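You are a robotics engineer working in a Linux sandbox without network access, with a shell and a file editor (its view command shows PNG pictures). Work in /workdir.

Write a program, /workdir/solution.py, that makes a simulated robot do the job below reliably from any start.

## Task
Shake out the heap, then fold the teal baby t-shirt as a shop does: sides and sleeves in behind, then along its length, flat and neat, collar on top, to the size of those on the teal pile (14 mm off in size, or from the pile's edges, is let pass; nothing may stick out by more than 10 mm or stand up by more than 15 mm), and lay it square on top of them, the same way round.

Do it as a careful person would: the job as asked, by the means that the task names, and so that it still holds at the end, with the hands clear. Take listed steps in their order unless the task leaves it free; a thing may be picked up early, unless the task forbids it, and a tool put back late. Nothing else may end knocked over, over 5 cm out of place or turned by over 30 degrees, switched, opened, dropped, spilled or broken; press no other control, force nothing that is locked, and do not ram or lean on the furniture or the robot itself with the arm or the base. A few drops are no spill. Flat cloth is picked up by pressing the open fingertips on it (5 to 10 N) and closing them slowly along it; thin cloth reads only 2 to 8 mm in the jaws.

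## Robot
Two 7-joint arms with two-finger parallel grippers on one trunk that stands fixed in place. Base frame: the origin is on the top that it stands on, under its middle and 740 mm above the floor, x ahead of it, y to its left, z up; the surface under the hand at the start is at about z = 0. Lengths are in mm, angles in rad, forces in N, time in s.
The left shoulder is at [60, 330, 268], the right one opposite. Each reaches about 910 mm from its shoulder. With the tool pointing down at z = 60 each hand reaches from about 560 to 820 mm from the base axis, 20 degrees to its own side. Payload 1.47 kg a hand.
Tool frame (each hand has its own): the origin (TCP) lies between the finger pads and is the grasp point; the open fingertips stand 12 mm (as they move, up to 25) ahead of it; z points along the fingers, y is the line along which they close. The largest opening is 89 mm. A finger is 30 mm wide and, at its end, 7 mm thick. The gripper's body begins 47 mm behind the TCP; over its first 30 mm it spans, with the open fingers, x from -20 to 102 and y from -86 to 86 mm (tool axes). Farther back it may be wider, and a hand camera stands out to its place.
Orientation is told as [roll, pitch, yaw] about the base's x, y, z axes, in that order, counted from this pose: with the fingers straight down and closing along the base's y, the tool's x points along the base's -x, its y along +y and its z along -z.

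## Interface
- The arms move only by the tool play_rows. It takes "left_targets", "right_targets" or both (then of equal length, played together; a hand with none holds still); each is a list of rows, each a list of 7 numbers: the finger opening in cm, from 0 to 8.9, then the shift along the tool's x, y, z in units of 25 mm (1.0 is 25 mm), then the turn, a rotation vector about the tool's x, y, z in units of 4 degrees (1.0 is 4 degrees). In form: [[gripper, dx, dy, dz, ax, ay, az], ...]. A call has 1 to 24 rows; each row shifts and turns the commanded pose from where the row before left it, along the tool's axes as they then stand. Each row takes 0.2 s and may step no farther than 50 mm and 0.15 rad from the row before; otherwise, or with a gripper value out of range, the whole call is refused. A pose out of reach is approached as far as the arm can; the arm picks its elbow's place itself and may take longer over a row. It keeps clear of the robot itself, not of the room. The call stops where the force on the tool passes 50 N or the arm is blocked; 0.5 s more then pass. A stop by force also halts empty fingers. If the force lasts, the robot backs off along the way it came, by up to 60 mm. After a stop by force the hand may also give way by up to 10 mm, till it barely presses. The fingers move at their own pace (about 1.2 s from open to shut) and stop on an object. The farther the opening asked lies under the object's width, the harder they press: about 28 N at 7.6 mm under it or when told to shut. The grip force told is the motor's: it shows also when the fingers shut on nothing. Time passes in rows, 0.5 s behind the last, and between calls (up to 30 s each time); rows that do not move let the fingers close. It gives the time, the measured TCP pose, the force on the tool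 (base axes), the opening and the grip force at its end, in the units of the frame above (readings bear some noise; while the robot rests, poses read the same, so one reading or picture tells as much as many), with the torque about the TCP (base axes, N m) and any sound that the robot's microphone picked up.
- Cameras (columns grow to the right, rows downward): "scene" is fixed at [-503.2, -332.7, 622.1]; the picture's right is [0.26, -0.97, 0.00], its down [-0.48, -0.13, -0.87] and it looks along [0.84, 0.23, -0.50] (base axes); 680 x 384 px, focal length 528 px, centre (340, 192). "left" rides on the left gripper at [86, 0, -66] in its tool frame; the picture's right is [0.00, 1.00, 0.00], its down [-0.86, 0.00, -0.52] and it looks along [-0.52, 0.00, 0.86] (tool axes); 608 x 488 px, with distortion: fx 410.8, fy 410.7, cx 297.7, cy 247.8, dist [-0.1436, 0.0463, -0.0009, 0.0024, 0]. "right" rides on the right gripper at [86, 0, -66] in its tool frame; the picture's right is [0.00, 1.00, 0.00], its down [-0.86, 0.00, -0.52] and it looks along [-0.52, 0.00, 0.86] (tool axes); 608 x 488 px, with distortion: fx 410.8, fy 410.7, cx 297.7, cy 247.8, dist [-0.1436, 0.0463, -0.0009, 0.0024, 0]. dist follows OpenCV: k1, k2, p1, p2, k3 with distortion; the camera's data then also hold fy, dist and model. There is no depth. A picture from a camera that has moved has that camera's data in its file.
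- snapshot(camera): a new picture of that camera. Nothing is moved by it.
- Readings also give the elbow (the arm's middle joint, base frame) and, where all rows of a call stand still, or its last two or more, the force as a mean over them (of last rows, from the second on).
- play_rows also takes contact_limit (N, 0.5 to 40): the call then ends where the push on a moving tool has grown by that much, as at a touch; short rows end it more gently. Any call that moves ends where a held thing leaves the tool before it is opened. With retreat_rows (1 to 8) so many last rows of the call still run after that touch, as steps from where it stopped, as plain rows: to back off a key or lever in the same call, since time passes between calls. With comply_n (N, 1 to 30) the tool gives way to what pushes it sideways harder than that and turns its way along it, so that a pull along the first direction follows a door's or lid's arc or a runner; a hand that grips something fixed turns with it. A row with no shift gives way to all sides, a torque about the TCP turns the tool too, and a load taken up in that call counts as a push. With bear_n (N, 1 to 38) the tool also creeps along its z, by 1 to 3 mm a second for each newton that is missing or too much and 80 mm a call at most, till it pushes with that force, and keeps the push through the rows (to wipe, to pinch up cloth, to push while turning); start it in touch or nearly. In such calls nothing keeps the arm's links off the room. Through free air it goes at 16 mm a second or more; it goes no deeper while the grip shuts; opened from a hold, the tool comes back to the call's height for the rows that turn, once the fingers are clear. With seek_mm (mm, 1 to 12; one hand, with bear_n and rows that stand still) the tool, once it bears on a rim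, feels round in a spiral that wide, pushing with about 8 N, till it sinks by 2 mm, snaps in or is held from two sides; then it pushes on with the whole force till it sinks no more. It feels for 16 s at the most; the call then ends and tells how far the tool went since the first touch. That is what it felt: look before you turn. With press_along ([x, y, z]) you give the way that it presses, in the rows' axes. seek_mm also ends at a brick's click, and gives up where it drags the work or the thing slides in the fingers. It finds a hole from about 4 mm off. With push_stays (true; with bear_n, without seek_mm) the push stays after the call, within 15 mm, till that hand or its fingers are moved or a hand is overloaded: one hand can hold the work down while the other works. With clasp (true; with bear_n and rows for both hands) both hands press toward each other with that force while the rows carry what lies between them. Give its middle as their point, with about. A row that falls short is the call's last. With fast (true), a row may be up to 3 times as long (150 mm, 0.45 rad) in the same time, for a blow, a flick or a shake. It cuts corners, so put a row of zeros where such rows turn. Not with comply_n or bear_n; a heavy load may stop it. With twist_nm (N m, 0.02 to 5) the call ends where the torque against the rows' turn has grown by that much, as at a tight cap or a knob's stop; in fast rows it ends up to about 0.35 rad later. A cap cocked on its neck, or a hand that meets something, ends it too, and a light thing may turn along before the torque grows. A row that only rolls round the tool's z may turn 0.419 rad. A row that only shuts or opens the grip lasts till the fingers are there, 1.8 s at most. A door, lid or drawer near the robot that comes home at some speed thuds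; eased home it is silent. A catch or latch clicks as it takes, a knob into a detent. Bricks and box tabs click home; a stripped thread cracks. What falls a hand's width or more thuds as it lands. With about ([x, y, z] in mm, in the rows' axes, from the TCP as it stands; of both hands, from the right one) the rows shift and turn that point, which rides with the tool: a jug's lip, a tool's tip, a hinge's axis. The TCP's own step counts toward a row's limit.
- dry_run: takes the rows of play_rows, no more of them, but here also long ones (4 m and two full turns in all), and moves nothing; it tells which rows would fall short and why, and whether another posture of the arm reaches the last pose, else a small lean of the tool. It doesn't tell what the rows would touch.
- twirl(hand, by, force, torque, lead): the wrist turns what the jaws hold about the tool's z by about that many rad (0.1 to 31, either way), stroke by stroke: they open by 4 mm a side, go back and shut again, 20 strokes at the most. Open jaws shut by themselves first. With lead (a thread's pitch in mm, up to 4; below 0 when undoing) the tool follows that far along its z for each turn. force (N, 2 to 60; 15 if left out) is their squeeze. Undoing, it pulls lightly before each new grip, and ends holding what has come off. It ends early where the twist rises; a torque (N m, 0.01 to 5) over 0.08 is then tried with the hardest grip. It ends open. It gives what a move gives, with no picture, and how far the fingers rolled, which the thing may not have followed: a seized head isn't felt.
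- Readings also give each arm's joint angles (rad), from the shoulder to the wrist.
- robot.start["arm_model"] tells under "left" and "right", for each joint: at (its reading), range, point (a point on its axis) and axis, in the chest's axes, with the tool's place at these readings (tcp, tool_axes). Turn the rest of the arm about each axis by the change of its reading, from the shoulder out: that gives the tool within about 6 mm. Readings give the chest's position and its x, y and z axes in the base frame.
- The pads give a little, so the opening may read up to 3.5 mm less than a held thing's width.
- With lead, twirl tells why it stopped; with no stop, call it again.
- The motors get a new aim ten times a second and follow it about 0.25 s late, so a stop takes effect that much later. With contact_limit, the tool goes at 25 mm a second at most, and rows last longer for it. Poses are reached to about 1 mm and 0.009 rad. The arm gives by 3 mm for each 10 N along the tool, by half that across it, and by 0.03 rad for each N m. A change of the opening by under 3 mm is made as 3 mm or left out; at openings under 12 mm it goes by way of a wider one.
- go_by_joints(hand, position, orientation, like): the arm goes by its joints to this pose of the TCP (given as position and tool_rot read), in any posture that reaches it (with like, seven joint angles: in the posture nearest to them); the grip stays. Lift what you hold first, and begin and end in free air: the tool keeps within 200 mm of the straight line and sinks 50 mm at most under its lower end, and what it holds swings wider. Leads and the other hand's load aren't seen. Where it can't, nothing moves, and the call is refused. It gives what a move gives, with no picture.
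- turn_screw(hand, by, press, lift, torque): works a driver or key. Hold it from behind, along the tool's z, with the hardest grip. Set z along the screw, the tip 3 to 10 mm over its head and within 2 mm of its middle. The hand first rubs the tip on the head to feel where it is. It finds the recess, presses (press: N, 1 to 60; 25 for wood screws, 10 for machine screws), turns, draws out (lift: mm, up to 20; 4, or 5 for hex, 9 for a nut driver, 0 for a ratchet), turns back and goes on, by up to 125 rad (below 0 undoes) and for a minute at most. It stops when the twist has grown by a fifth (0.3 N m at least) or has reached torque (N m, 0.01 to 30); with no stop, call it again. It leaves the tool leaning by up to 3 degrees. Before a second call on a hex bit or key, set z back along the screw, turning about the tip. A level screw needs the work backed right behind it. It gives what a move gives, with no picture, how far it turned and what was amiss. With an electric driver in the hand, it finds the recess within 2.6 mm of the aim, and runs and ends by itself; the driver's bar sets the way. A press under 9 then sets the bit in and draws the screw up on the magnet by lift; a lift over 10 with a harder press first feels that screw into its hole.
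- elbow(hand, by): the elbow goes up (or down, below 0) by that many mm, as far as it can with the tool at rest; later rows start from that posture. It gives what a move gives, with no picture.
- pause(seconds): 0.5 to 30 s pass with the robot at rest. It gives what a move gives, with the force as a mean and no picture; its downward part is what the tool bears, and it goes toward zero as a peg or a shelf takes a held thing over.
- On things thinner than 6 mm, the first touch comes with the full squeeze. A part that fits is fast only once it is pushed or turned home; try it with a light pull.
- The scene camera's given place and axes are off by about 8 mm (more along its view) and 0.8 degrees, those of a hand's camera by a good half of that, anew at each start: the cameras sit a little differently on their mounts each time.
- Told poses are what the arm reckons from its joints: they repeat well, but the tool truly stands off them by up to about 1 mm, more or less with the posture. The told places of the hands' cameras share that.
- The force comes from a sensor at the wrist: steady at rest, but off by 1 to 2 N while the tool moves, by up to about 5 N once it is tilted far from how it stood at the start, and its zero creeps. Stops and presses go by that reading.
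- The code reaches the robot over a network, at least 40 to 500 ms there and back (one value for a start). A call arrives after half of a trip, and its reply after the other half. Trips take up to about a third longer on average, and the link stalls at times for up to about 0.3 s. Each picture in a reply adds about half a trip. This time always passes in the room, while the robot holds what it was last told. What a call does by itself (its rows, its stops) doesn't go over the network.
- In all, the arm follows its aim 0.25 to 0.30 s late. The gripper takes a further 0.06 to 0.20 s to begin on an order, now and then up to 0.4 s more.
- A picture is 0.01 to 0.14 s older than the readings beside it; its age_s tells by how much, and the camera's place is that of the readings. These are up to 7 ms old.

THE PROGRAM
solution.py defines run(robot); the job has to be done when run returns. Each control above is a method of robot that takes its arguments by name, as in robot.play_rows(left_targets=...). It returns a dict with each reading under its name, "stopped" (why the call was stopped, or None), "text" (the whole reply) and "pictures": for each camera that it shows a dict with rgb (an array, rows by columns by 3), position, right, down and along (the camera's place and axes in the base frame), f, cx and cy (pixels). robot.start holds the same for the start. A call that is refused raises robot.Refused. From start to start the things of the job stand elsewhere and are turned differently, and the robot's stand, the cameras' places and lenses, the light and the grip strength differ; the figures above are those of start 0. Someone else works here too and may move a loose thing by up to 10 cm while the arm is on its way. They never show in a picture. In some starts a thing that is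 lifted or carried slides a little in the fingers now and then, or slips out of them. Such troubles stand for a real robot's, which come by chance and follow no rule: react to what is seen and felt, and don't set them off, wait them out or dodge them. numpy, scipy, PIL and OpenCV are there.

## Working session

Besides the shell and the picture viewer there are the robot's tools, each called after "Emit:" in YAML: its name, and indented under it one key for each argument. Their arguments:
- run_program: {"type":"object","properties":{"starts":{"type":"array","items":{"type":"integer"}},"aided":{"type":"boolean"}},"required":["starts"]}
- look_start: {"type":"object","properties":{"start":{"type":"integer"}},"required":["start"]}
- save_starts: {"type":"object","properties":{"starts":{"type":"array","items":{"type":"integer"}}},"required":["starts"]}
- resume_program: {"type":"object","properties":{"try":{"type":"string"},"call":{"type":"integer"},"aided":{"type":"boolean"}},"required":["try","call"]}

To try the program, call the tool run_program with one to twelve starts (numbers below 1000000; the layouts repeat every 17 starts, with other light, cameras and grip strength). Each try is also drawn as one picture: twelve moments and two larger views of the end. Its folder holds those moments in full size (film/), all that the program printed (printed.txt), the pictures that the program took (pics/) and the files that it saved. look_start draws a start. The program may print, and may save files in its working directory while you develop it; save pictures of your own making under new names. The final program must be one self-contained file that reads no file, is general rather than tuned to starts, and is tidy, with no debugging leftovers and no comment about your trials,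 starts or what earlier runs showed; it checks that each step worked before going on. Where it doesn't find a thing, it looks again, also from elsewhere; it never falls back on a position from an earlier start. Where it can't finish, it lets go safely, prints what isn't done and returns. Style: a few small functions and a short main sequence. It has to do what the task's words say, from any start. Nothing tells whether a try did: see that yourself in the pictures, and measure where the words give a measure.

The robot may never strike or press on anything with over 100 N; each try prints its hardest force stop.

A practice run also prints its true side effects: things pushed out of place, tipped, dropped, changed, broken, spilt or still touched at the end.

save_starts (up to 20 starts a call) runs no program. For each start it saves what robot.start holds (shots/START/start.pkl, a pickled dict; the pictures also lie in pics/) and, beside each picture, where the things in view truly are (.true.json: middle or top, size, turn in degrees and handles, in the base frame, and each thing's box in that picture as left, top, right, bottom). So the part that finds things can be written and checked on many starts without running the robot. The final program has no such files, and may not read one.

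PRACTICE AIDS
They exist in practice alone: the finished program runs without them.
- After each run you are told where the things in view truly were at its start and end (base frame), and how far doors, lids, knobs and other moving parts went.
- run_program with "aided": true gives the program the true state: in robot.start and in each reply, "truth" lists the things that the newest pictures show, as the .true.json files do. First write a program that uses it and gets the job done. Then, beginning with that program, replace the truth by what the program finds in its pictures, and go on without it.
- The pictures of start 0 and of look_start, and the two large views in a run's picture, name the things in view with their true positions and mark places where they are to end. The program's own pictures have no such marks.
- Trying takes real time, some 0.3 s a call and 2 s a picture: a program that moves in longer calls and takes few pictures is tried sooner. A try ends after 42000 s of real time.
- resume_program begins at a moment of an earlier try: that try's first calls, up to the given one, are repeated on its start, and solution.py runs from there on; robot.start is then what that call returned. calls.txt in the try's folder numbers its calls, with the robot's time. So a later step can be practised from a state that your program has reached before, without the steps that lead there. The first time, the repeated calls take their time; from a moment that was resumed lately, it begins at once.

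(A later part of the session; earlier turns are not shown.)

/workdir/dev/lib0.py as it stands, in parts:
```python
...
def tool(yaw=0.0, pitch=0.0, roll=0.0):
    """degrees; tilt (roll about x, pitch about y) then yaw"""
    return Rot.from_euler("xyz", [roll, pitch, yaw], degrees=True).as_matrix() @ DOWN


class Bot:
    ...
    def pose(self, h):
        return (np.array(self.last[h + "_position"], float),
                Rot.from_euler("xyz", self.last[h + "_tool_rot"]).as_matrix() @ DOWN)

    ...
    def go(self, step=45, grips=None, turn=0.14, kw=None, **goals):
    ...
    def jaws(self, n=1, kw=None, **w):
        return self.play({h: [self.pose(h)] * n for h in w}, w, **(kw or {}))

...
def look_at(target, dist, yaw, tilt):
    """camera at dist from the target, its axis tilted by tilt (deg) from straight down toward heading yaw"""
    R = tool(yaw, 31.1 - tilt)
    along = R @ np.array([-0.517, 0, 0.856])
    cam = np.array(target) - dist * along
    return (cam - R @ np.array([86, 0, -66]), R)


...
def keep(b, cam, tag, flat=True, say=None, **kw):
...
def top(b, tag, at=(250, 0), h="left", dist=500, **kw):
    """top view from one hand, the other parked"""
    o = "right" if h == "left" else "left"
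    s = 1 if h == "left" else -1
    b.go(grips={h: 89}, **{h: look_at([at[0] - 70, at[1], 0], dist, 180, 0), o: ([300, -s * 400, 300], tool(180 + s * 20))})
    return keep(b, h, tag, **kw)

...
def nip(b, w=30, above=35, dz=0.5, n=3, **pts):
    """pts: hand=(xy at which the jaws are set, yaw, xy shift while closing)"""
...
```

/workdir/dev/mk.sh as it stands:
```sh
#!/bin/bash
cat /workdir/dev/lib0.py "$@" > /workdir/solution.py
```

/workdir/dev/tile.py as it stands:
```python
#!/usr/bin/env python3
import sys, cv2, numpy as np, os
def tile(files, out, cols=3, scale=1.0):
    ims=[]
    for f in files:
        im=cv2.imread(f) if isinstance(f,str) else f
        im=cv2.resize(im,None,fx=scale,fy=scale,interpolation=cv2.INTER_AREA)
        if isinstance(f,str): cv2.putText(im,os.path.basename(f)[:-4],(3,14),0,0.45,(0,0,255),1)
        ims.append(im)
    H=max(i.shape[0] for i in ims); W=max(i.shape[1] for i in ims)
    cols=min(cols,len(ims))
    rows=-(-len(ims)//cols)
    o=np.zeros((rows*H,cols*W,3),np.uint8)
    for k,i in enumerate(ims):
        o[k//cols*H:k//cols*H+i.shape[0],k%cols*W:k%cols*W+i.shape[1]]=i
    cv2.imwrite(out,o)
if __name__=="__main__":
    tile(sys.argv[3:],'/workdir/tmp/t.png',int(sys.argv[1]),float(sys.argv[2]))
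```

Emit:
resume_program:
  try: "013_start3"
  call: 72
  aided: true

```text
start 3: the program ran to its end; ended at 155 s after 15 calls; force stops 0; side effects: none; picture: runs/015_start3/film.png
truly, at the start (base frame, mm): teal baby t-shirt middle [133.0, -106.0, 32.0], its own corners (two of the hem, then the upper outer ends) [[86.0, -142.0, 2.0], [119.0, -129.0, 2.0], [216.0, -157.0, 5.0], [98.0, -33.0, 6.0]], the middle of its top edge [217.0, -61.0, 8.0], 23% lying open; purple washcloth middle [469.0, -359.0, 28.0], its own corners [[479.0, -351.0, 11.0], [563.0, -323.0, 19.0], [568.0, -302.0, 27.0], [359.0, -298.0, 27.0]], 25% lying open; small wicker basket middle [463.0, -350.0, 35.0], turned -90.0 degrees; filler leaflet middle [537.0, -670.0, 133.0], turned -90.0 degrees; box leaflet middle [537.0, 180.0, 133.0], turned -90.0 degrees; folded baby t-shirt middle [178.0, -530.0, 30.0], turned -107.0 degrees; folded baby t-shirt middle [186.0, -537.0, 10.0], turned -109.0 degrees
truly, at the end (base frame, mm): teal baby t-shirt middle [196.0, 4.0, 19.0], its own corners (two of the hem, then the upper outer ends) [[248.0, 51.0, 2.0], [249.0, -69.0, 4.0], [181.0, -22.0, 5.0], [175.0, 14.0, 14.0]], the middle of its top edge [282.0, -8.0, 14.0], 26% lying open; purple washcloth middle [469.0, -359.0, 28.0], its own corners [[479.0, -351.0, 11.0], [563.0, -323.0, 19.0], [568.0, -302.0, 27.0], [359.0, -298.0, 27.0]], 25% lying open; folded baby t-shirt middle [178.0, -530.0, 30.0], turned -107.0 degrees; small wicker basket middle [463.0, -350.0, 35.0], turned -90.0 degrees; folded baby t-shirt middle [186.0, -537.0, 10.0], turned -109.0 degrees; filler leaflet middle [537.0, -670.0, 133.0], turned -90.0 degrees
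nip [('r', 5.6, 11.5, 31.1)] t=140.3
hang t=144 [[256, 43, 56], [255, -70, 56], [262, -24, 145], [285, 13, 155]] [278, -3, 51] 0.14 210.0
  off by 10.5 right [159.    3.9  97.7] [159.9   2.8  87.3]
laid t=155 [[248, 51, 2], [249, -69, 4], [181, -22, 5], [175, 14, 14]] [282, -8, 14] 0.26 69.0
real 183.3409287929535
```

```bash
cd /workdir/dev; cat > e11.py <<'EOF'
def run(robot):
    b = Bot(robot)
    t0 = time.time()
    R = tool(180)
    b.go(left=look_at([200, 0, 60], 330, 225, 68), right=([200, -30, 120], R))
    nip(b, 50, right=([195, 2], 180, [0, 0]), dz=3)
    keep(b, "left", "pinch", False)
    b.go(step=20, right=[195, 2, 80])
    keep(b, "left", "lift", False)
    b.go(step=20, right=[230, 2, 150])
    keep(b, "left", "hang", False, say=1)
    b.go(step=20, right=[230, 2, 34])
    keep(b, "left", "down", False)
    b.jaws(right=50)
    b.go(right=b.pose("right")[0] + [0, 0, 70])
    keep(b, "left", "free", False)
    top(b, "laid", at=(260, 0), dist=400, x=(50, 480), y=(-220, 220))
    print("real", time.time() - t0)
EOF
./mk.sh e11.py
```

```text
(no output)
```

Emit:
resume_program:
  try: "013_start3"
  call: 72
  aided: true

```text
start 3: the program ran to its end; ended at 154 s after 15 calls; force stops 0; side effects: none; picture: runs/016_start3/film.png
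truly, at the start (base frame, mm): teal baby t-shirt middle [133.0, -106.0, 32.0], its own corners (two of the hem, then the upper outer ends) [[86.0, -142.0, 2.0], [119.0, -129.0, 2.0], [216.0, -157.0, 5.0], [98.0, -33.0, 6.0]], the middle of its top edge [217.0, -61.0, 8.0], 23% lying open; purple washcloth middle [469.0, -359.0, 28.0], its own corners [[479.0, -351.0, 11.0], [563.0, -323.0, 19.0], [568.0, -302.0, 27.0], [359.0, -298.0, 27.0]], 25% lying open; small wicker basket middle [463.0, -350.0, 35.0], turned -90.0 degrees; filler leaflet middle [537.0, -670.0, 133.0], turned -90.0 degrees; box leaflet middle [537.0, 180.0, 133.0], turned -90.0 degrees; folded baby t-shirt middle [178.0, -530.0, 30.0], turned -107.0 degrees; folded baby t-shirt middle [186.0, -537.0, 10.0], turned -109.0 degrees
truly, at the end (base frame, mm): teal baby t-shirt middle [229.0, 8.0, 17.0], its own corners (two of the hem, then the upper outer ends) [[140.0, 30.0, 7.0], [148.0, -60.0, 4.0], [230.0, -20.0, 25.0], [247.0, 19.0, 18.0]], the middle of its top edge [151.0, -2.0, 18.0], 25% lying open; purple washcloth middle [469.0, -359.0, 28.0], its own corners [[479.0, -351.0, 11.0], [563.0, -323.0, 19.0], [568.0, -302.0, 27.0], [359.0, -298.0, 27.0]], 25% lying open; folded baby t-shirt middle [178.0, -530.0, 30.0], turned -107.0 degrees; small wicker basket middle [463.0, -350.0, 35.0], turned -90.0 degrees; folded baby t-shirt middle [186.0, -537.0, 10.0], turned -109.0 degrees; filler leaflet middle [537.0, -670.0, 133.0], turned -90.0 degrees
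nip [('r', 9.2, 13.7, 33.1)] t=140.9
  off by 6.4 right [195.   2.  80.] [194.2  -2.   75.1]
hang t=144 [[147, -7, 88], [153, -39, 61], [230, -6, 117], [246, 5, 128]] [146, -8, 118] 0.16 147.0
  off by 4.3 right [230.   2.  34.] [230.1   4.2  37.7]
  off by 5.6 right [229.7   4.7 109.3] [229.8   2.8 104. ]
laid t=154 [[140, 30, 7], [148, -60, 4], [230, -20, 25], [247, 19, 18]] [151, -2, 18] 0.25 54.0
real 259.4493360519409
```

```bash
cd /workdir; dev/tile.py 6 0.55 runs/015*/o0* runs/016*/o0*
```

```text
(no output)
```

View /workdir/tmp/t.png

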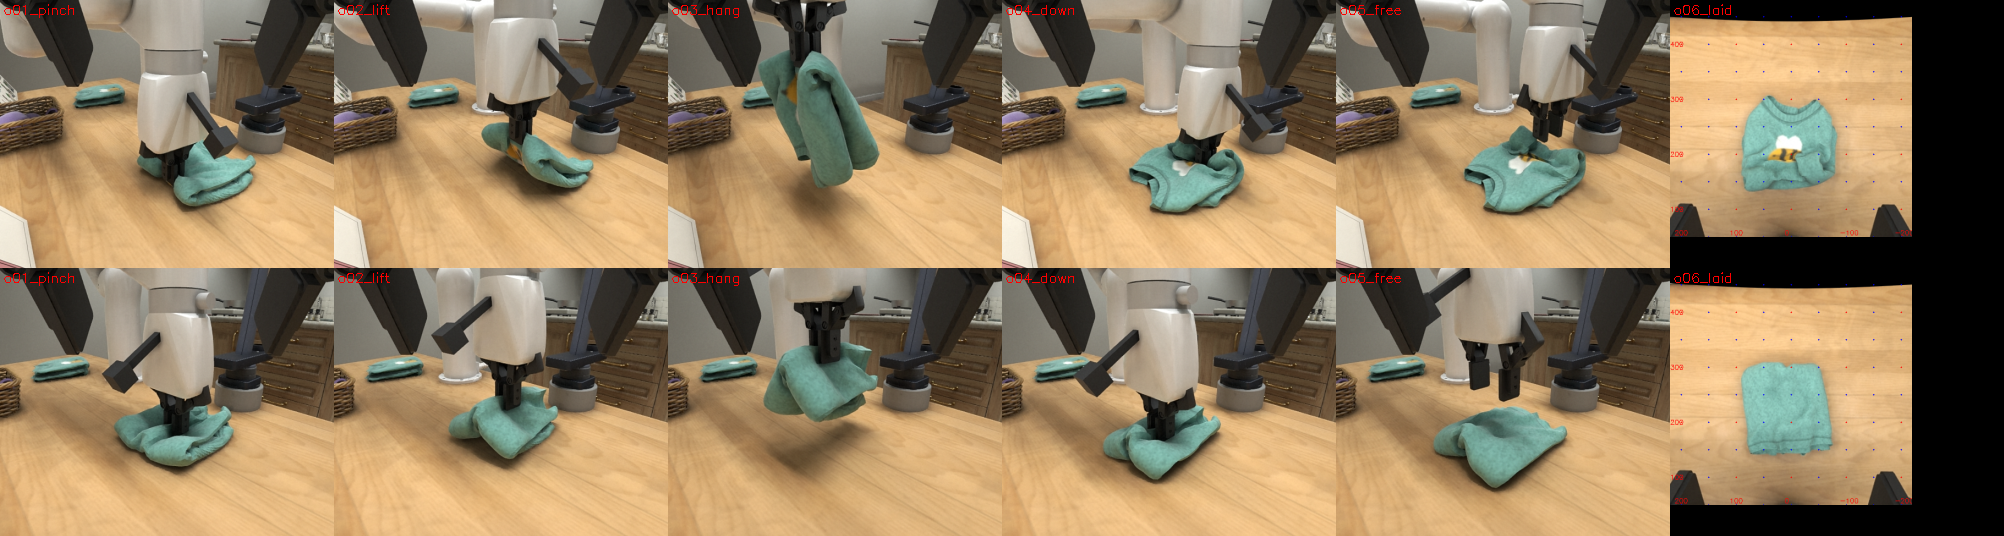

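```bash
cd /workdir
cd dev; cat > p1_motion.py <<'EOF'
import cv2
import numpy as np
from scipy.optimize import least_squares
from scipy.spatial.transform import Rotation

# Lengths are in mm and angles in degrees. A hand's pose is [x, y, z, yaw, tilt, opening]:
# its camera looks toward the heading `yaw`, and straight down when tilt is CAMERA_TILT.
HANDS = ("left", "right")
SIDE = {"left": 1, "right": -1}
BASE = {"left": np.array([60.0, 330.0]), "right": np.array([60.0, -330.0])}
CAMERA = np.array([86.0, 0.0, -66.0])
CAMERA_TILT = 31.1
OPEN = 89.0


class Setback(Exception):
    """A step did not work as planned."""


# ---------------------------------------------------------------- geometry

def norm(v):
    return np.linalg.norm(v, axis=-1)


def unit(v):
    return np.asarray(v, float) / max(norm(v), 1e-9)


def heading(v):
    return np.degrees(np.arctan2(v[1], v[0]))


def direction(angle):
    return np.array([np.cos(np.radians(angle)), np.sin(np.radians(angle))])


def across(v):
    return np.array([-v[1], v[0]])


def wrap(angle, period=360):
    return (angle + period / 2) % period - period / 2


def tool_axes(yaw, tilt):
    return Rotation.from_euler("yz", [tilt, yaw], degrees=True).as_matrix() @ np.diag([-1.0, 1.0, -1.0])


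def tip(opening):
    """How far the fingertips stand ahead of the TCP."""
    return np.sqrt(52.3 ** 2 - (opening / 2 - 10) ** 2) - 26.9


def easy_yaw(hand, at):
    """The yaw at which the wrist is in the middle of its range."""
    return 180 + heading(np.asarray(at)[:2] - BASE[hand])


def wrist_yaw(hand, at, yaw, period=360):
    return easy_yaw(hand, at) + wrap(yaw - easy_yaw(hand, at), period)


def pose(at, z, yaw, opening, tilt=0.0):
    return np.array([at[0], at[1], z, yaw, tilt, opening], float)


def view_pose(at, height, yaw=180.0, tilt=CAMERA_TILT):
    """The pose that puts the hand's camera at this height over a point."""
    tcp = np.array([at[0], at[1], height]) - tool_axes(yaw, tilt) @ CAMERA
    return pose(tcp, tcp[2], yaw, OPEN, tilt)


# ---------------------------------------------------------------- motion

class Arms:
    """Moves both hands through waypoints and keeps track of their commanded poses."""

    def __init__(self, robot):
        self.robot, self.reading = robot, robot.start
        self.at, self.frame = {}, {}
        for hand in HANDS:
            where = self.reading[hand + "_position"]
            self.at[hand] = pose(where, 0, easy_yaw(hand, where), 0)
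            self.sync(hand)
            self.at[hand][5] = self.opening(hand) if self.opening(hand) > 15 else 0

    def opening(self, hand):
        return self.reading[hand + "_gripper_width"]

    def force(self, hand):
        return np.array(self.reading[hand + "_ft_force"])

    def sync(self, hand):
        """Take the measured pose as the commanded one."""
        turn = Rotation.from_euler("xyz", self.reading[hand + "_tool_rot"])
        _, tilt, yaw = turn.as_euler("xyz", degrees=True)
        at = self.at[hand]
        at[:5] = *self.reading[hand + "_position"], at[3] + wrap(yaw - at[3]), tilt
        self.frame[hand] = turn.as_matrix() @ tool_axes(0, 0)

    def rows(self, hand, poses):
        rows = []
        for p in poses:
            frame, to = self.frame[hand], tool_axes(p[3], p[4])
            shift = frame.T @ (p[:3] - self.at[hand][:3]) / 25
            turn = Rotation.from_matrix(frame.T @ to).as_rotvec(degrees=True) / 4
            rows.append([float(v) for v in (np.clip(p[5] / 10, 0, 8.9), *shift, *turn)])
            self.at[hand], self.frame[hand] = p.copy(), to
        return rows

    def move(self, paths, step=45.0, **options):
        """Play the hands' waypoints together, in rows of at most `step` mm."""
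        paths = {h: [self.at[h], *np.atleast_2d(np.array(p, float))] for h, p in paths.items()}
        count = max(len(p) for p in paths.values())
        paths = {h: np.array(p + [p[-1]] * (count - len(p))) for h, p in paths.items()}
        turn = 20.0 if step > 49 else 7.5
        times = []
        for i in range(count - 1):
            legs = np.array([p[i + 1] - p[i] for p in paths.values()])
            n = max(1, int(np.ceil(max(norm(legs[:, :3]).max() / step, norm(legs[:, 3:5]).max() / turn))))
            times += list(i + np.arange(1, n + 1) / n)
        if step > 49:
            options["fast"] = True
        for first in range(0, len(times), 24):
            rows = {h + "_targets": self.rows(h, np.array([np.interp(times[first:first + 24], range(count), c)
                                                           for c in p.T]).T) for h, p in paths.items()}
            self.reading = self.robot.play_rows(**rows, **options)
            if not self.arrived(paths, "contact_limit" in options):
                break

    def arrived(self, hands, may_touch):
        stopped = self.reading["stopped"]
        for hand in hands:
            miss = norm(self.reading[hand + "_position"] - self.at[hand][:3])
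            if stopped or miss > 4 + 0.4 * norm(self.force(hand)):
                self.sync(hand)
                if not stopped and miss > 15:
                    stopped = f"the {hand} hand fell short by {miss:.0f} mm"
        if stopped and not (may_touch and "as was asked" in stopped):
            raise Setback(stopped)
        return not stopped

    def shifted(self, hand, dx=0.0, dy=0.0, dz=0.0, opening=None):
        p = self.at[hand] + [dx, dy, dz, 0, 0, 0]
        p[5] = p[5] if opening is None else opening
        return p

EOF
cat > dbg.py <<'EOF'

# ---- debugging wrappers (development only)
import time, pickle
LOG = open("log.txt", "w")
T0 = time.time()
def log(*a):
    print(*a, file=LOG, flush=True)
_move = Arms.move
def _logged(self, paths, step=45.0, **o):
    try:
        _move(self, paths, step, **o)
    finally:
        r = self.reading
        log("  mv t=%.1f real=%.0f" % (r["time_s"], time.time() - T0), *["%s cmd%s got%s yaw%.0f w%.1f F%s" % (h[0], np.round(np.atleast_2d(paths[h])[-1]).astype(int).tolist(), np.round(r[h + "_position"]).astype(int).tolist(), np.degrees(r[h + "_tool_rot"][2]), r[h + "_gripper_width"], np.round(r[h + "_ft_force"]).astype(int).tolist()) for h in paths], r["stopped"] or "")
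Arms.move = _logged
EOF
cat > e12.py <<'EOF'
def run(robot):
    a = Arms(robot)
    pics = []
    def shots():
        for h in HANDS:
            r = robot.snapshot(camera=h)
            pics.append((h, r["pictures"][h], a.at[h].copy(), r.get("truth")))
    for L, R in [(view_pose([200, 170], 520, 180), view_pose([200, -480], 520, 180)),
                 (view_pose([270, 130], 420, 90, 20), view_pose([300, -420], 420, 90, 20)),
                 (view_pose([340, 140], 330, 200, 10), view_pose([340, -400], 330, 160, 10)),
                 (view_pose([280, 220], 440, 260, 25), view_pose([280, -260], 440, 260, 25)),
                 (view_pose([200, -20], 500, 180), view_pose([200, -560], 400, 180)),
                 ]:
        try:
            a.move(dict(left=L, right=R), step=100)
        except Setback as e:
            print(e)
        shots()
    pickle.dump(pics, open("pics.pkl", "wb"))
    if abs(robot.start["right_position"][0] - 374.7) < 0.3:
        tests = [pose([425, 112], 380, 225, 0), pose([110, 112], 32, 225, 0), pose([110, 112], 32, 270, 0), pose([125, 115], 32, 180, 30), pose([125, 50], 32, 180, 30),
                 pose([125, 50], 150, 180, 30), pose([400, 64], 40, 270, 30), pose([250, 64], 150, 270, 0), pose([112, 64], 32, 270, 0), pose([100, 64], 32, 270, 32), pose([100, 64], 150, 270, 32),
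                 pose([150, 200], 380, 180, 0), pose([150, 200], 40, 180, 0), pose([130, 220], 40, 180, 0), pose([220, 170], 40, 0, 0), pose([220, 0], 140, 0, 0), pose([220, 0], 140, -40, 0)]
        for p in tests:
            try:
                a.move(dict(left=p))
            except Setback as e:
                print(p, e)
            log("     ", a.reading["left_joint angles"], a.reading["left_elbow"], a.reading.get("left joints allow a turn about the tool's z of"))
EOF
cat p1_motion.py dbg.py e12.py > ../solution.py
```

```text
(no output)
```

Emit:
run_program:
  starts: [0,2,4,6,7,16]
  aided: true

```text
start 0: the program ran to its end; ended at 56 s after 33 calls; force stops 0; side effects: none; picture: runs/017_start0/film.png
truly, at the start (base frame, mm): teal baby t-shirt middle [133.0, -106.0, 32.0], its own corners (two of the hem, then the upper outer ends) [[86.0, -141.0, 2.0], [119.0, -129.0, 2.0], [216.0, -157.0, 5.0], [98.0, -33.0, 6.0]], the middle of its top edge [217.0, -61.0, 8.0], 23% lying open; box leaflet middle [537.0, 180.0, 133.0], turned -90.0 degrees; purple washcloth middle [469.0, -359.0, 28.0], its own corners [[479.0, -351.0, 11.0], [563.0, -323.0, 19.0], [568.0, -302.0, 27.0], [359.0, -298.0, 27.0]], 25% lying open; small wicker basket middle [463.0, -350.0, 35.0], turned -90.0 degrees; folded baby t-shirt middle [245.0, -573.0, 30.0], turned -99.0 degrees; filler leaflet middle [537.0, -670.0, 133.0], turned -90.0 degrees; folded baby t-shirt middle [253.0, -578.0, 10.0], turned -101.0 degrees
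truly, at the end (base frame, mm): teal baby t-shirt middle [133.0, -106.0, 32.0], its own corners (two of the hem, then the upper outer ends) [[86.0, -141.0, 2.0], [119.0, -129.0, 2.0], [216.0, -157.0, 5.0], [98.0, -33.0, 6.0]], the middle of its top edge [217.0, -61.0, 8.0], 23% lying open; folded baby t-shirt middle [245.0, -573.0, 30.0], turned -99.0 degrees; folded baby t-shirt middle [253.0, -578.0, 10.0], turned -101.0 degrees; box leaflet middle [537.0, 180.0, 133.0], turned -90.0 degrees; small wicker basket middle [463.0, -350.0, 35.0], turned -90.0 degrees; filler leaflet middle [537.0, -670.0, 133.0], turned -90.0 degrees
[150. 200.  40. 180.   0.   0.] the left hand fell short by 31 mm
[130. 220.  40. 180.   0.   0.] the left hand fell short by 41 mm

start 2: the program ran to its end; ended at 16 s after 15 calls; force stops 0; side effects: none; picture: runs/017_start2/film.png
truly, at the start (base frame, mm): teal baby t-shirt middle [83.0, 144.0, 32.0], its own corners (two of the hem, then the upper outer ends) [[36.0, 108.0, 2.0], [69.0, 121.0, 2.0], [166.0, 93.0, 5.0], [48.0, 217.0, 6.0]], the middle of its top edge [167.0, 189.0, 8.0], 23% lying open; box leaflet middle [487.0, 430.0, 133.0], turned -90.0 degrees; small wicker basket middle [413.0, -100.0, 35.0], turned -90.0 degrees; purple washcloth middle [419.0, -109.0, 28.0], its own corners [[429.0, -101.0, 11.0], [513.0, -73.0, 19.0], [518.0, -52.0, 27.0], [309.0, -48.0, 27.0]], 25% lying open
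truly, at the end (base frame, mm): teal baby t-shirt middle [83.0, 144.0, 32.0], its own corners (two of the hem, then the upper outer ends) [[36.0, 108.0, 2.0], [69.0, 121.0, 2.0], [166.0, 93.0, 5.0], [48.0, 217.0, 6.0]], the middle of its top edge [167.0, 189.0, 8.0], 23% lying open; filler leaflet middle [487.0, -420.0, 133.0], turned -90.0 degrees; folded baby t-shirt middle [52.0, -175.0, 30.0], turned -79.0 degrees; folded baby t-shirt middle [60.0, -163.0, 10.0], turned -81.0 degrees

start 4: the program ran to its end; ended at 11 s after 15 calls; force stops 0; side effects: none; picture: runs/017_start4/film.png
truly, at the start (base frame, mm): teal baby t-shirt middle [133.0, -106.0, 32.0], its own corners (two of the hem, then the upper outer ends) [[86.0, -141.0, 2.0], [119.0, -129.0, 2.0], [216.0, -157.0, 5.0], [98.0, -33.0, 6.0]], the middle of its top edge [217.0, -61.0, 8.0], 23% lying open; box leaflet middle [537.0, 180.0, 133.0], turned -90.0 degrees; filler leaflet middle [537.0, -670.0, 133.0], turned -90.0 degrees; folded baby t-shirt middle [218.0, -594.0, 30.0], turned -111.0 degrees; folded baby t-shirt middle [226.0, -598.0, 10.0], turned -113.0 degrees; purple washcloth middle [469.0, -359.0, 28.0], its own corners [[479.0, -351.0, 11.0], [563.0, -323.0, 19.0], [568.0, -302.0, 27.0], [359.0, -298.0, 27.0]], 25% lying open; small wicker basket middle [463.0, -350.0, 35.0], turned -90.0 degrees
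truly, at the end (base frame, mm): teal baby t-shirt middle [133.0, -106.0, 32.0], its own corners (two of the hem, then the upper outer ends) [[86.0, -141.0, 2.0], [119.0, -129.0, 2.0], [216.0, -157.0, 5.0], [98.0, -33.0, 6.0]], the middle of its top edge [217.0, -61.0, 8.0], 23% lying open; folded baby t-shirt middle [218.0, -594.0, 30.0], turned -111.0 degrees; folded baby t-shirt middle [226.0, -598.0, 10.0], turned -113.0 degrees; filler leaflet middle [537.0, -670.0, 133.0], turned -90.0 degrees

start 6: the program ran to its end; ended at 15 s after 15 calls; force stops 0; side effects: none; picture: runs/017_start6/film.png
truly, at the start (base frame, mm): teal baby t-shirt middle [133.0, -106.0, 32.0], its own corners (two of the hem, then the upper outer ends) [[86.0, -142.0, 2.0], [119.0, -129.0, 2.0], [216.0, -157.0, 5.0], [98.0, -33.0, 6.0]], the middle of its top edge [217.0, -61.0, 8.0], 23% lying open; folded baby t-shirt middle [202.0, -480.0, 30.0], turned -96.0 degrees; purple washcloth middle [469.0, -359.0, 28.0], its own corners [[479.0, -351.0, 11.0], [563.0, -323.0, 19.0], [568.0, -302.0, 27.0], [359.0, -298.0, 27.0]], 25% lying open; small wicker basket middle [463.0, -350.0, 35.0], turned -90.0 degrees; folded baby t-shirt middle [210.0, -483.0, 10.0], turned -99.0 degrees; box leaflet middle [537.0, 180.0, 133.0], turned -90.0 degrees; filler leaflet middle [537.0, -670.0, 133.0], turned -90.0 degrees
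truly, at the end (base frame, mm): teal baby t-shirt middle [133.0, -106.0, 32.0], its own corners (two of the hem, then the upper outer ends) [[86.0, -142.0, 2.0], [119.0, -129.0, 2.0], [216.0, -157.0, 5.0], [98.0, -33.0, 6.0]], the middle of its top edge [217.0, -61.0, 8.0], 23% lying open; folded baby t-shirt middle [202.0, -480.0, 30.0], turned -96.0 degrees; folded baby t-shirt middle [210.0, -483.0, 10.0], turned -99.0 degrees; filler leaflet middle [537.0, -670.0, 133.0], turned -90.0 degrees

start 7: the program ran to its end; ended at 13 s after 15 calls; force stops 0; side effects: none; picture: runs/017_start7/film.png
truly, at the start (base frame, mm): teal baby t-shirt middle [133.0, -106.0, 32.0], its own corners (two of the hem, then the upper outer ends) [[86.0, -141.0, 2.0], [119.0, -129.0, 2.0], [216.0, -157.0, 5.0], [98.0, -33.0, 6.0]], the middle of its top edge [217.0, -61.0, 8.0], 23% lying open; filler leaflet middle [537.0, -670.0, 133.0], turned -90.0 degrees; purple washcloth middle [469.0, -359.0, 28.0], its own corners [[479.0, -351.0, 11.0], [563.0, -323.0, 19.0], [568.0, -302.0, 27.0], [359.0, -298.0, 27.0]], 25% lying open; small wicker basket middle [463.0, -350.0, 35.0], turned -90.0 degrees; box leaflet middle [537.0, 180.0, 133.0], turned -90.0 degrees; folded baby t-shirt middle [167.0, -495.0, 30.0], turned -109.0 degrees; folded baby t-shirt middle [175.0, -500.0, 10.0], turned -112.0 degrees
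truly, at the end (base frame, mm): teal baby t-shirt middle [133.0, -106.0, 32.0], its own corners (two of the hem, then the upper outer ends) [[86.0, -141.0, 2.0], [119.0, -129.0, 2.0], [216.0, -157.0, 5.0], [98.0, -33.0, 6.0]], the middle of its top edge [217.0, -61.0, 8.0], 23% lying open; folded baby t-shirt middle [167.0, -495.0, 30.0], turned -109.0 degrees; folded baby t-shirt middle [175.0, -500.0, 10.0], turned -112.0 degrees; filler leaflet middle [537.0, -670.0, 133.0], turned -90.0 degrees

start 16: the program ran to its end; ended at 18 s after 15 calls; force stops 0; side effects: none; picture: runs/017_start16/film.png
truly, at the start (base frame, mm): teal baby t-shirt middle [133.0, -106.0, 32.0], its own corners (two of the hem, then the upper outer ends) [[86.0, -142.0, 2.0], [119.0, -129.0, 2.0], [216.0, -157.0, 5.0], [98.0, -33.0, 6.0]], the middle of its top edge [217.0, -61.0, 8.0], 23% lying open; purple washcloth middle [469.0, -359.0, 28.0], its own corners [[479.0, -351.0, 11.0], [563.0, -323.0, 19.0], [568.0, -302.0, 27.0], [359.0, -298.0, 27.0]], 25% lying open; small wicker basket middle [463.0, -350.0, 35.0], turned -90.0 degrees; filler leaflet middle [537.0, -670.0, 133.0], turned -90.0 degrees; folded baby t-shirt middle [233.0, -581.0, 30.0], turned -53.0 degrees; folded baby t-shirt middle [235.0, -574.0, 10.0], turned -56.0 degrees; box leaflet middle [537.0, 180.0, 133.0], turned -90.0 degrees
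truly, at the end (base frame, mm): teal baby t-shirt middle [133.0, -106.0, 32.0], its own corners (two of the hem, then the upper outer ends) [[86.0, -142.0, 2.0], [119.0, -129.0, 2.0], [216.0, -157.0, 5.0], [98.0, -33.0, 6.0]], the middle of its top edge [217.0, -61.0, 8.0], 23% lying open; folded baby t-shirt middle [233.0, -581.0, 30.0], turned -53.0 degrees; folded baby t-shirt middle [235.0, -574.0, 10.0], turned -56.0 degrees; filler leaflet middle [537.0, -670.0, 133.0], turned -90.0 degrees
```

```bash
cd /workdir; cut -c1-200 runs/017_start0/log.txt; dev/tile.py 5 0.6 $(ls runs/017_start2/pics/*.png | tail -10)
```

```text
  mv t=2.7 real=3 l cmd[160, 170, 419, 180, 31, 89] got[160, 170, 418] yaw-179 w88.8 F[0, 0, 0] r cmd[160, -480, 419, 180, 31, 89] got[160, -480, 418] yaw-180 w88.8 F[1, 0, 1] 
  mv t=5.1 real=6 l cmd[270, 188, 329, 90, 20, 89] got[271, 188, 327] yaw90 w88.8 F[0, 0, 0] r cmd[300, -362, 329, 90, 20, 89] got[301, -361, 328] yaw90 w88.8 F[0, -1, 0] 
  mv t=7.6 real=9 l cmd[271, 115, 250, 200, 10, 89] got[271, 114, 250] yaw-160 w88.8 F[0, 0, 0] r cmd[271, -375, 250, 160, 10, 89] got[271, -375, 250] yaw160 w88.8 F[0, 0, 0] 
  mv t=10.1 real=13 l cmd[271, 171, 344, 260, 25, 89] got[271, 171, 343] yaw-100 w88.8 F[0, -1, 0] r cmd[271, -309, 344, 260, 25, 89] got[272, -309, 344] yaw-100 w88.8 F[0, 1, -1] 
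  mv t=13.2 real=16 l cmd[160, -20, 399, 180, 31, 89] got[161, -20, 399] yaw-180 w88.8 F[0, 0, -1] r cmd[160, -560, 299, 180, 31, 89] got[160, -560, 299] yaw-180 w88.8 F[1, 0, 0] 
  mv t=17.1 real=21 l cmd[425, 112, 380, 225, 0, 0] got[425, 111, 380] yaw-135 w0.0 F[0, 0, 0] 
      [-0.354, -0.241, 0.771, 1.777, 0.162, 1.541, 1.183] [42.1, 283.9, 562.0] [4.363, -2.618]
  mv t=21.0 real=25 l cmd[110, 112, 32, 225, 0, 0] got[110, 112, 32] yaw-135 w0.0 F[0, 0, 0] 
      [0.929, -0.438, 0.616, 3.089, 0.553, 0.48, 1.785] [-16.0, 379.9, 551.1] [5.934, 0.0]
  mv t=23.8 real=28 l cmd[110, 112, 32, 270, 0, 0] got[111, 112, 32] yaw-90 w0.0 F[0, 0, 0] 
      [0.923, -0.438, 0.618, 3.089, 0.552, 0.482, 2.566] [-16.0, 379.9, 551.1] [6.283, 0.0]
  mv t=26.9 real=31 l cmd[125, 115, 32, 180, 0, 30] got[126, 115, 32] yaw180 w29.9 F[0, 0, 0] 
      [1.096, -0.396, 0.267, 3.105, 0.248, 0.429, 1.114] [17.1, 382.9, 558.1] [5.061, -1.745]
  mv t=28.0 real=32 l cmd[125, 50, 32, 180, 0, 30] got[126, 50, 31] yaw-180 w29.9 F[0, 0, 0] 
      [1.014, -0.154, 0.361, 2.894, 0.141, 0.393, 1.241] [45.9, 317.0, 564.9] [4.538, -1.92]
  mv t=29.4 real=33 l cmd[125, 50, 150, 180, 0, 30] got[126, 50, 150] yaw-180 w29.9 F[0, 0, 0] 
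      [1.089, -0.564, 0.253, 2.779, 0.169, 0.913, 1.203] [-4.0, 425.1, 543.2] [5.236, -2.618]
  mv t=32.7 real=36 l cmd[400, 64, 40, 270, 0, 30] got[402, 65, 39] yaw-90 w29.9 F[0, 0, 0] 
      [0.56, 0.225, 0.098, 2.386, -0.054, 0.534, 2.276] [156.0, 264.1, 541.8] [6.109, -0.873]
  mv t=34.5 real=37 l cmd[250, 64, 150, 270, 0, 0] got[251, 64, 149] yaw-90 w0.0 F[0, 0, 0] 
      [0.747, -0.386, 0.201, 2.655, 0.098, 0.867, 2.443] [7.2, 365.3, 559.0] [6.283, -1.396]
  mv t=36.3 real=39 l cmd[112, 64, 32, 270, 0, 0] got[113, 65, 31] yaw-90 w0.0 F[-1, 0, 0] 
      [0.934, -0.222, 0.52, 2.946, 0.272, 0.405, 2.765] [26.9, 331.1, 564.1] [6.283, -0.698]
  mv t=37.8 real=40 l cmd[100, 64, 32, 270, 0, 32] got[102, 64, 31] yaw-90 w32.0 F[0, 0, 0] 
      [0.96, -0.229, 0.541, 2.95, 0.295, 0.407, 2.789] [24.9, 332.8, 563.9] [3.84, -0.524]
  mv t=39.1 real=41 l cmd[100, 64, 150, 270, 0, 32] got[101, 64, 150] yaw-90 w32.0 F[0, 0, 0] 
      [1.03, -0.674, 0.4, 2.822, 0.297, 0.972, 2.751] [-32.2, 443.9, 527.1] [6.283, -1.047]
  mv t=42.4 real=44 l cmd[150, 200, 380, 180, 0, 0] got[152, 201, 380] yaw-180 w0.0 F[0, 0, 0] 
      [1.44, -1.086, -0.182, 2.34, -0.166, 1.873, 1.307] [39.0, 564.1, 450.0] [5.585, -3.491]
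  mv t=45.0 real=47 l cmd[150, 200, 40, 180, 0, 0] got[151, 199, 71] yaw-180 w0.0 F[0, 0, 0] 
      [1.784, -2.019, -1.316, 3.161, -1.302, 2.014, 1.806] [167.1, 582.9, 152.8] [3.665, -1.222]
  mv t=46.0 real=48 l cmd[130, 220, 40, 180, 0, 0] got[152, 200, 69] yaw-180 w0.0 F[0, 0, 0] 
      [1.775, -2.014, -1.332, 3.164, -1.318, 2.011, 1.803] [164.9, 584.0, 153.9] [3.665, -1.222]
  mv t=52.5 real=55 l cmd[220, 170, 40, 0, 0, 0] got[220, 170, 39] yaw0 w0.0 F[0, 0, 0] 
      [1.885, -1.679, -1.489, 2.967, -1.51, 1.696, -1.429] [199.9, 591.0, 241.1] [1.571, -4.538]
  mv t=54.4 real=57 l cmd[220, 0, 140, 0, 0, 0] got[220, -1, 138] yaw0 w0.0 F[0, 0, 0] 
      [2.749, -1.484, -1.239, 2.414, -1.26, 1.728, -1.079] [346.7, 394.9, 310.9] [1.92, -4.887]
  mv t=56.4 real=59 l cmd[220, 0, 140, -40, 0, 0] got[220, -1, 138] yaw-40 w0.0 F[0, 0, 0] 
      [2.773, -1.557, -1.22, 2.412, -1.295, 1.794, -1.763] [350.9, 390.1, 290.1] [1.222, -5.585]
```

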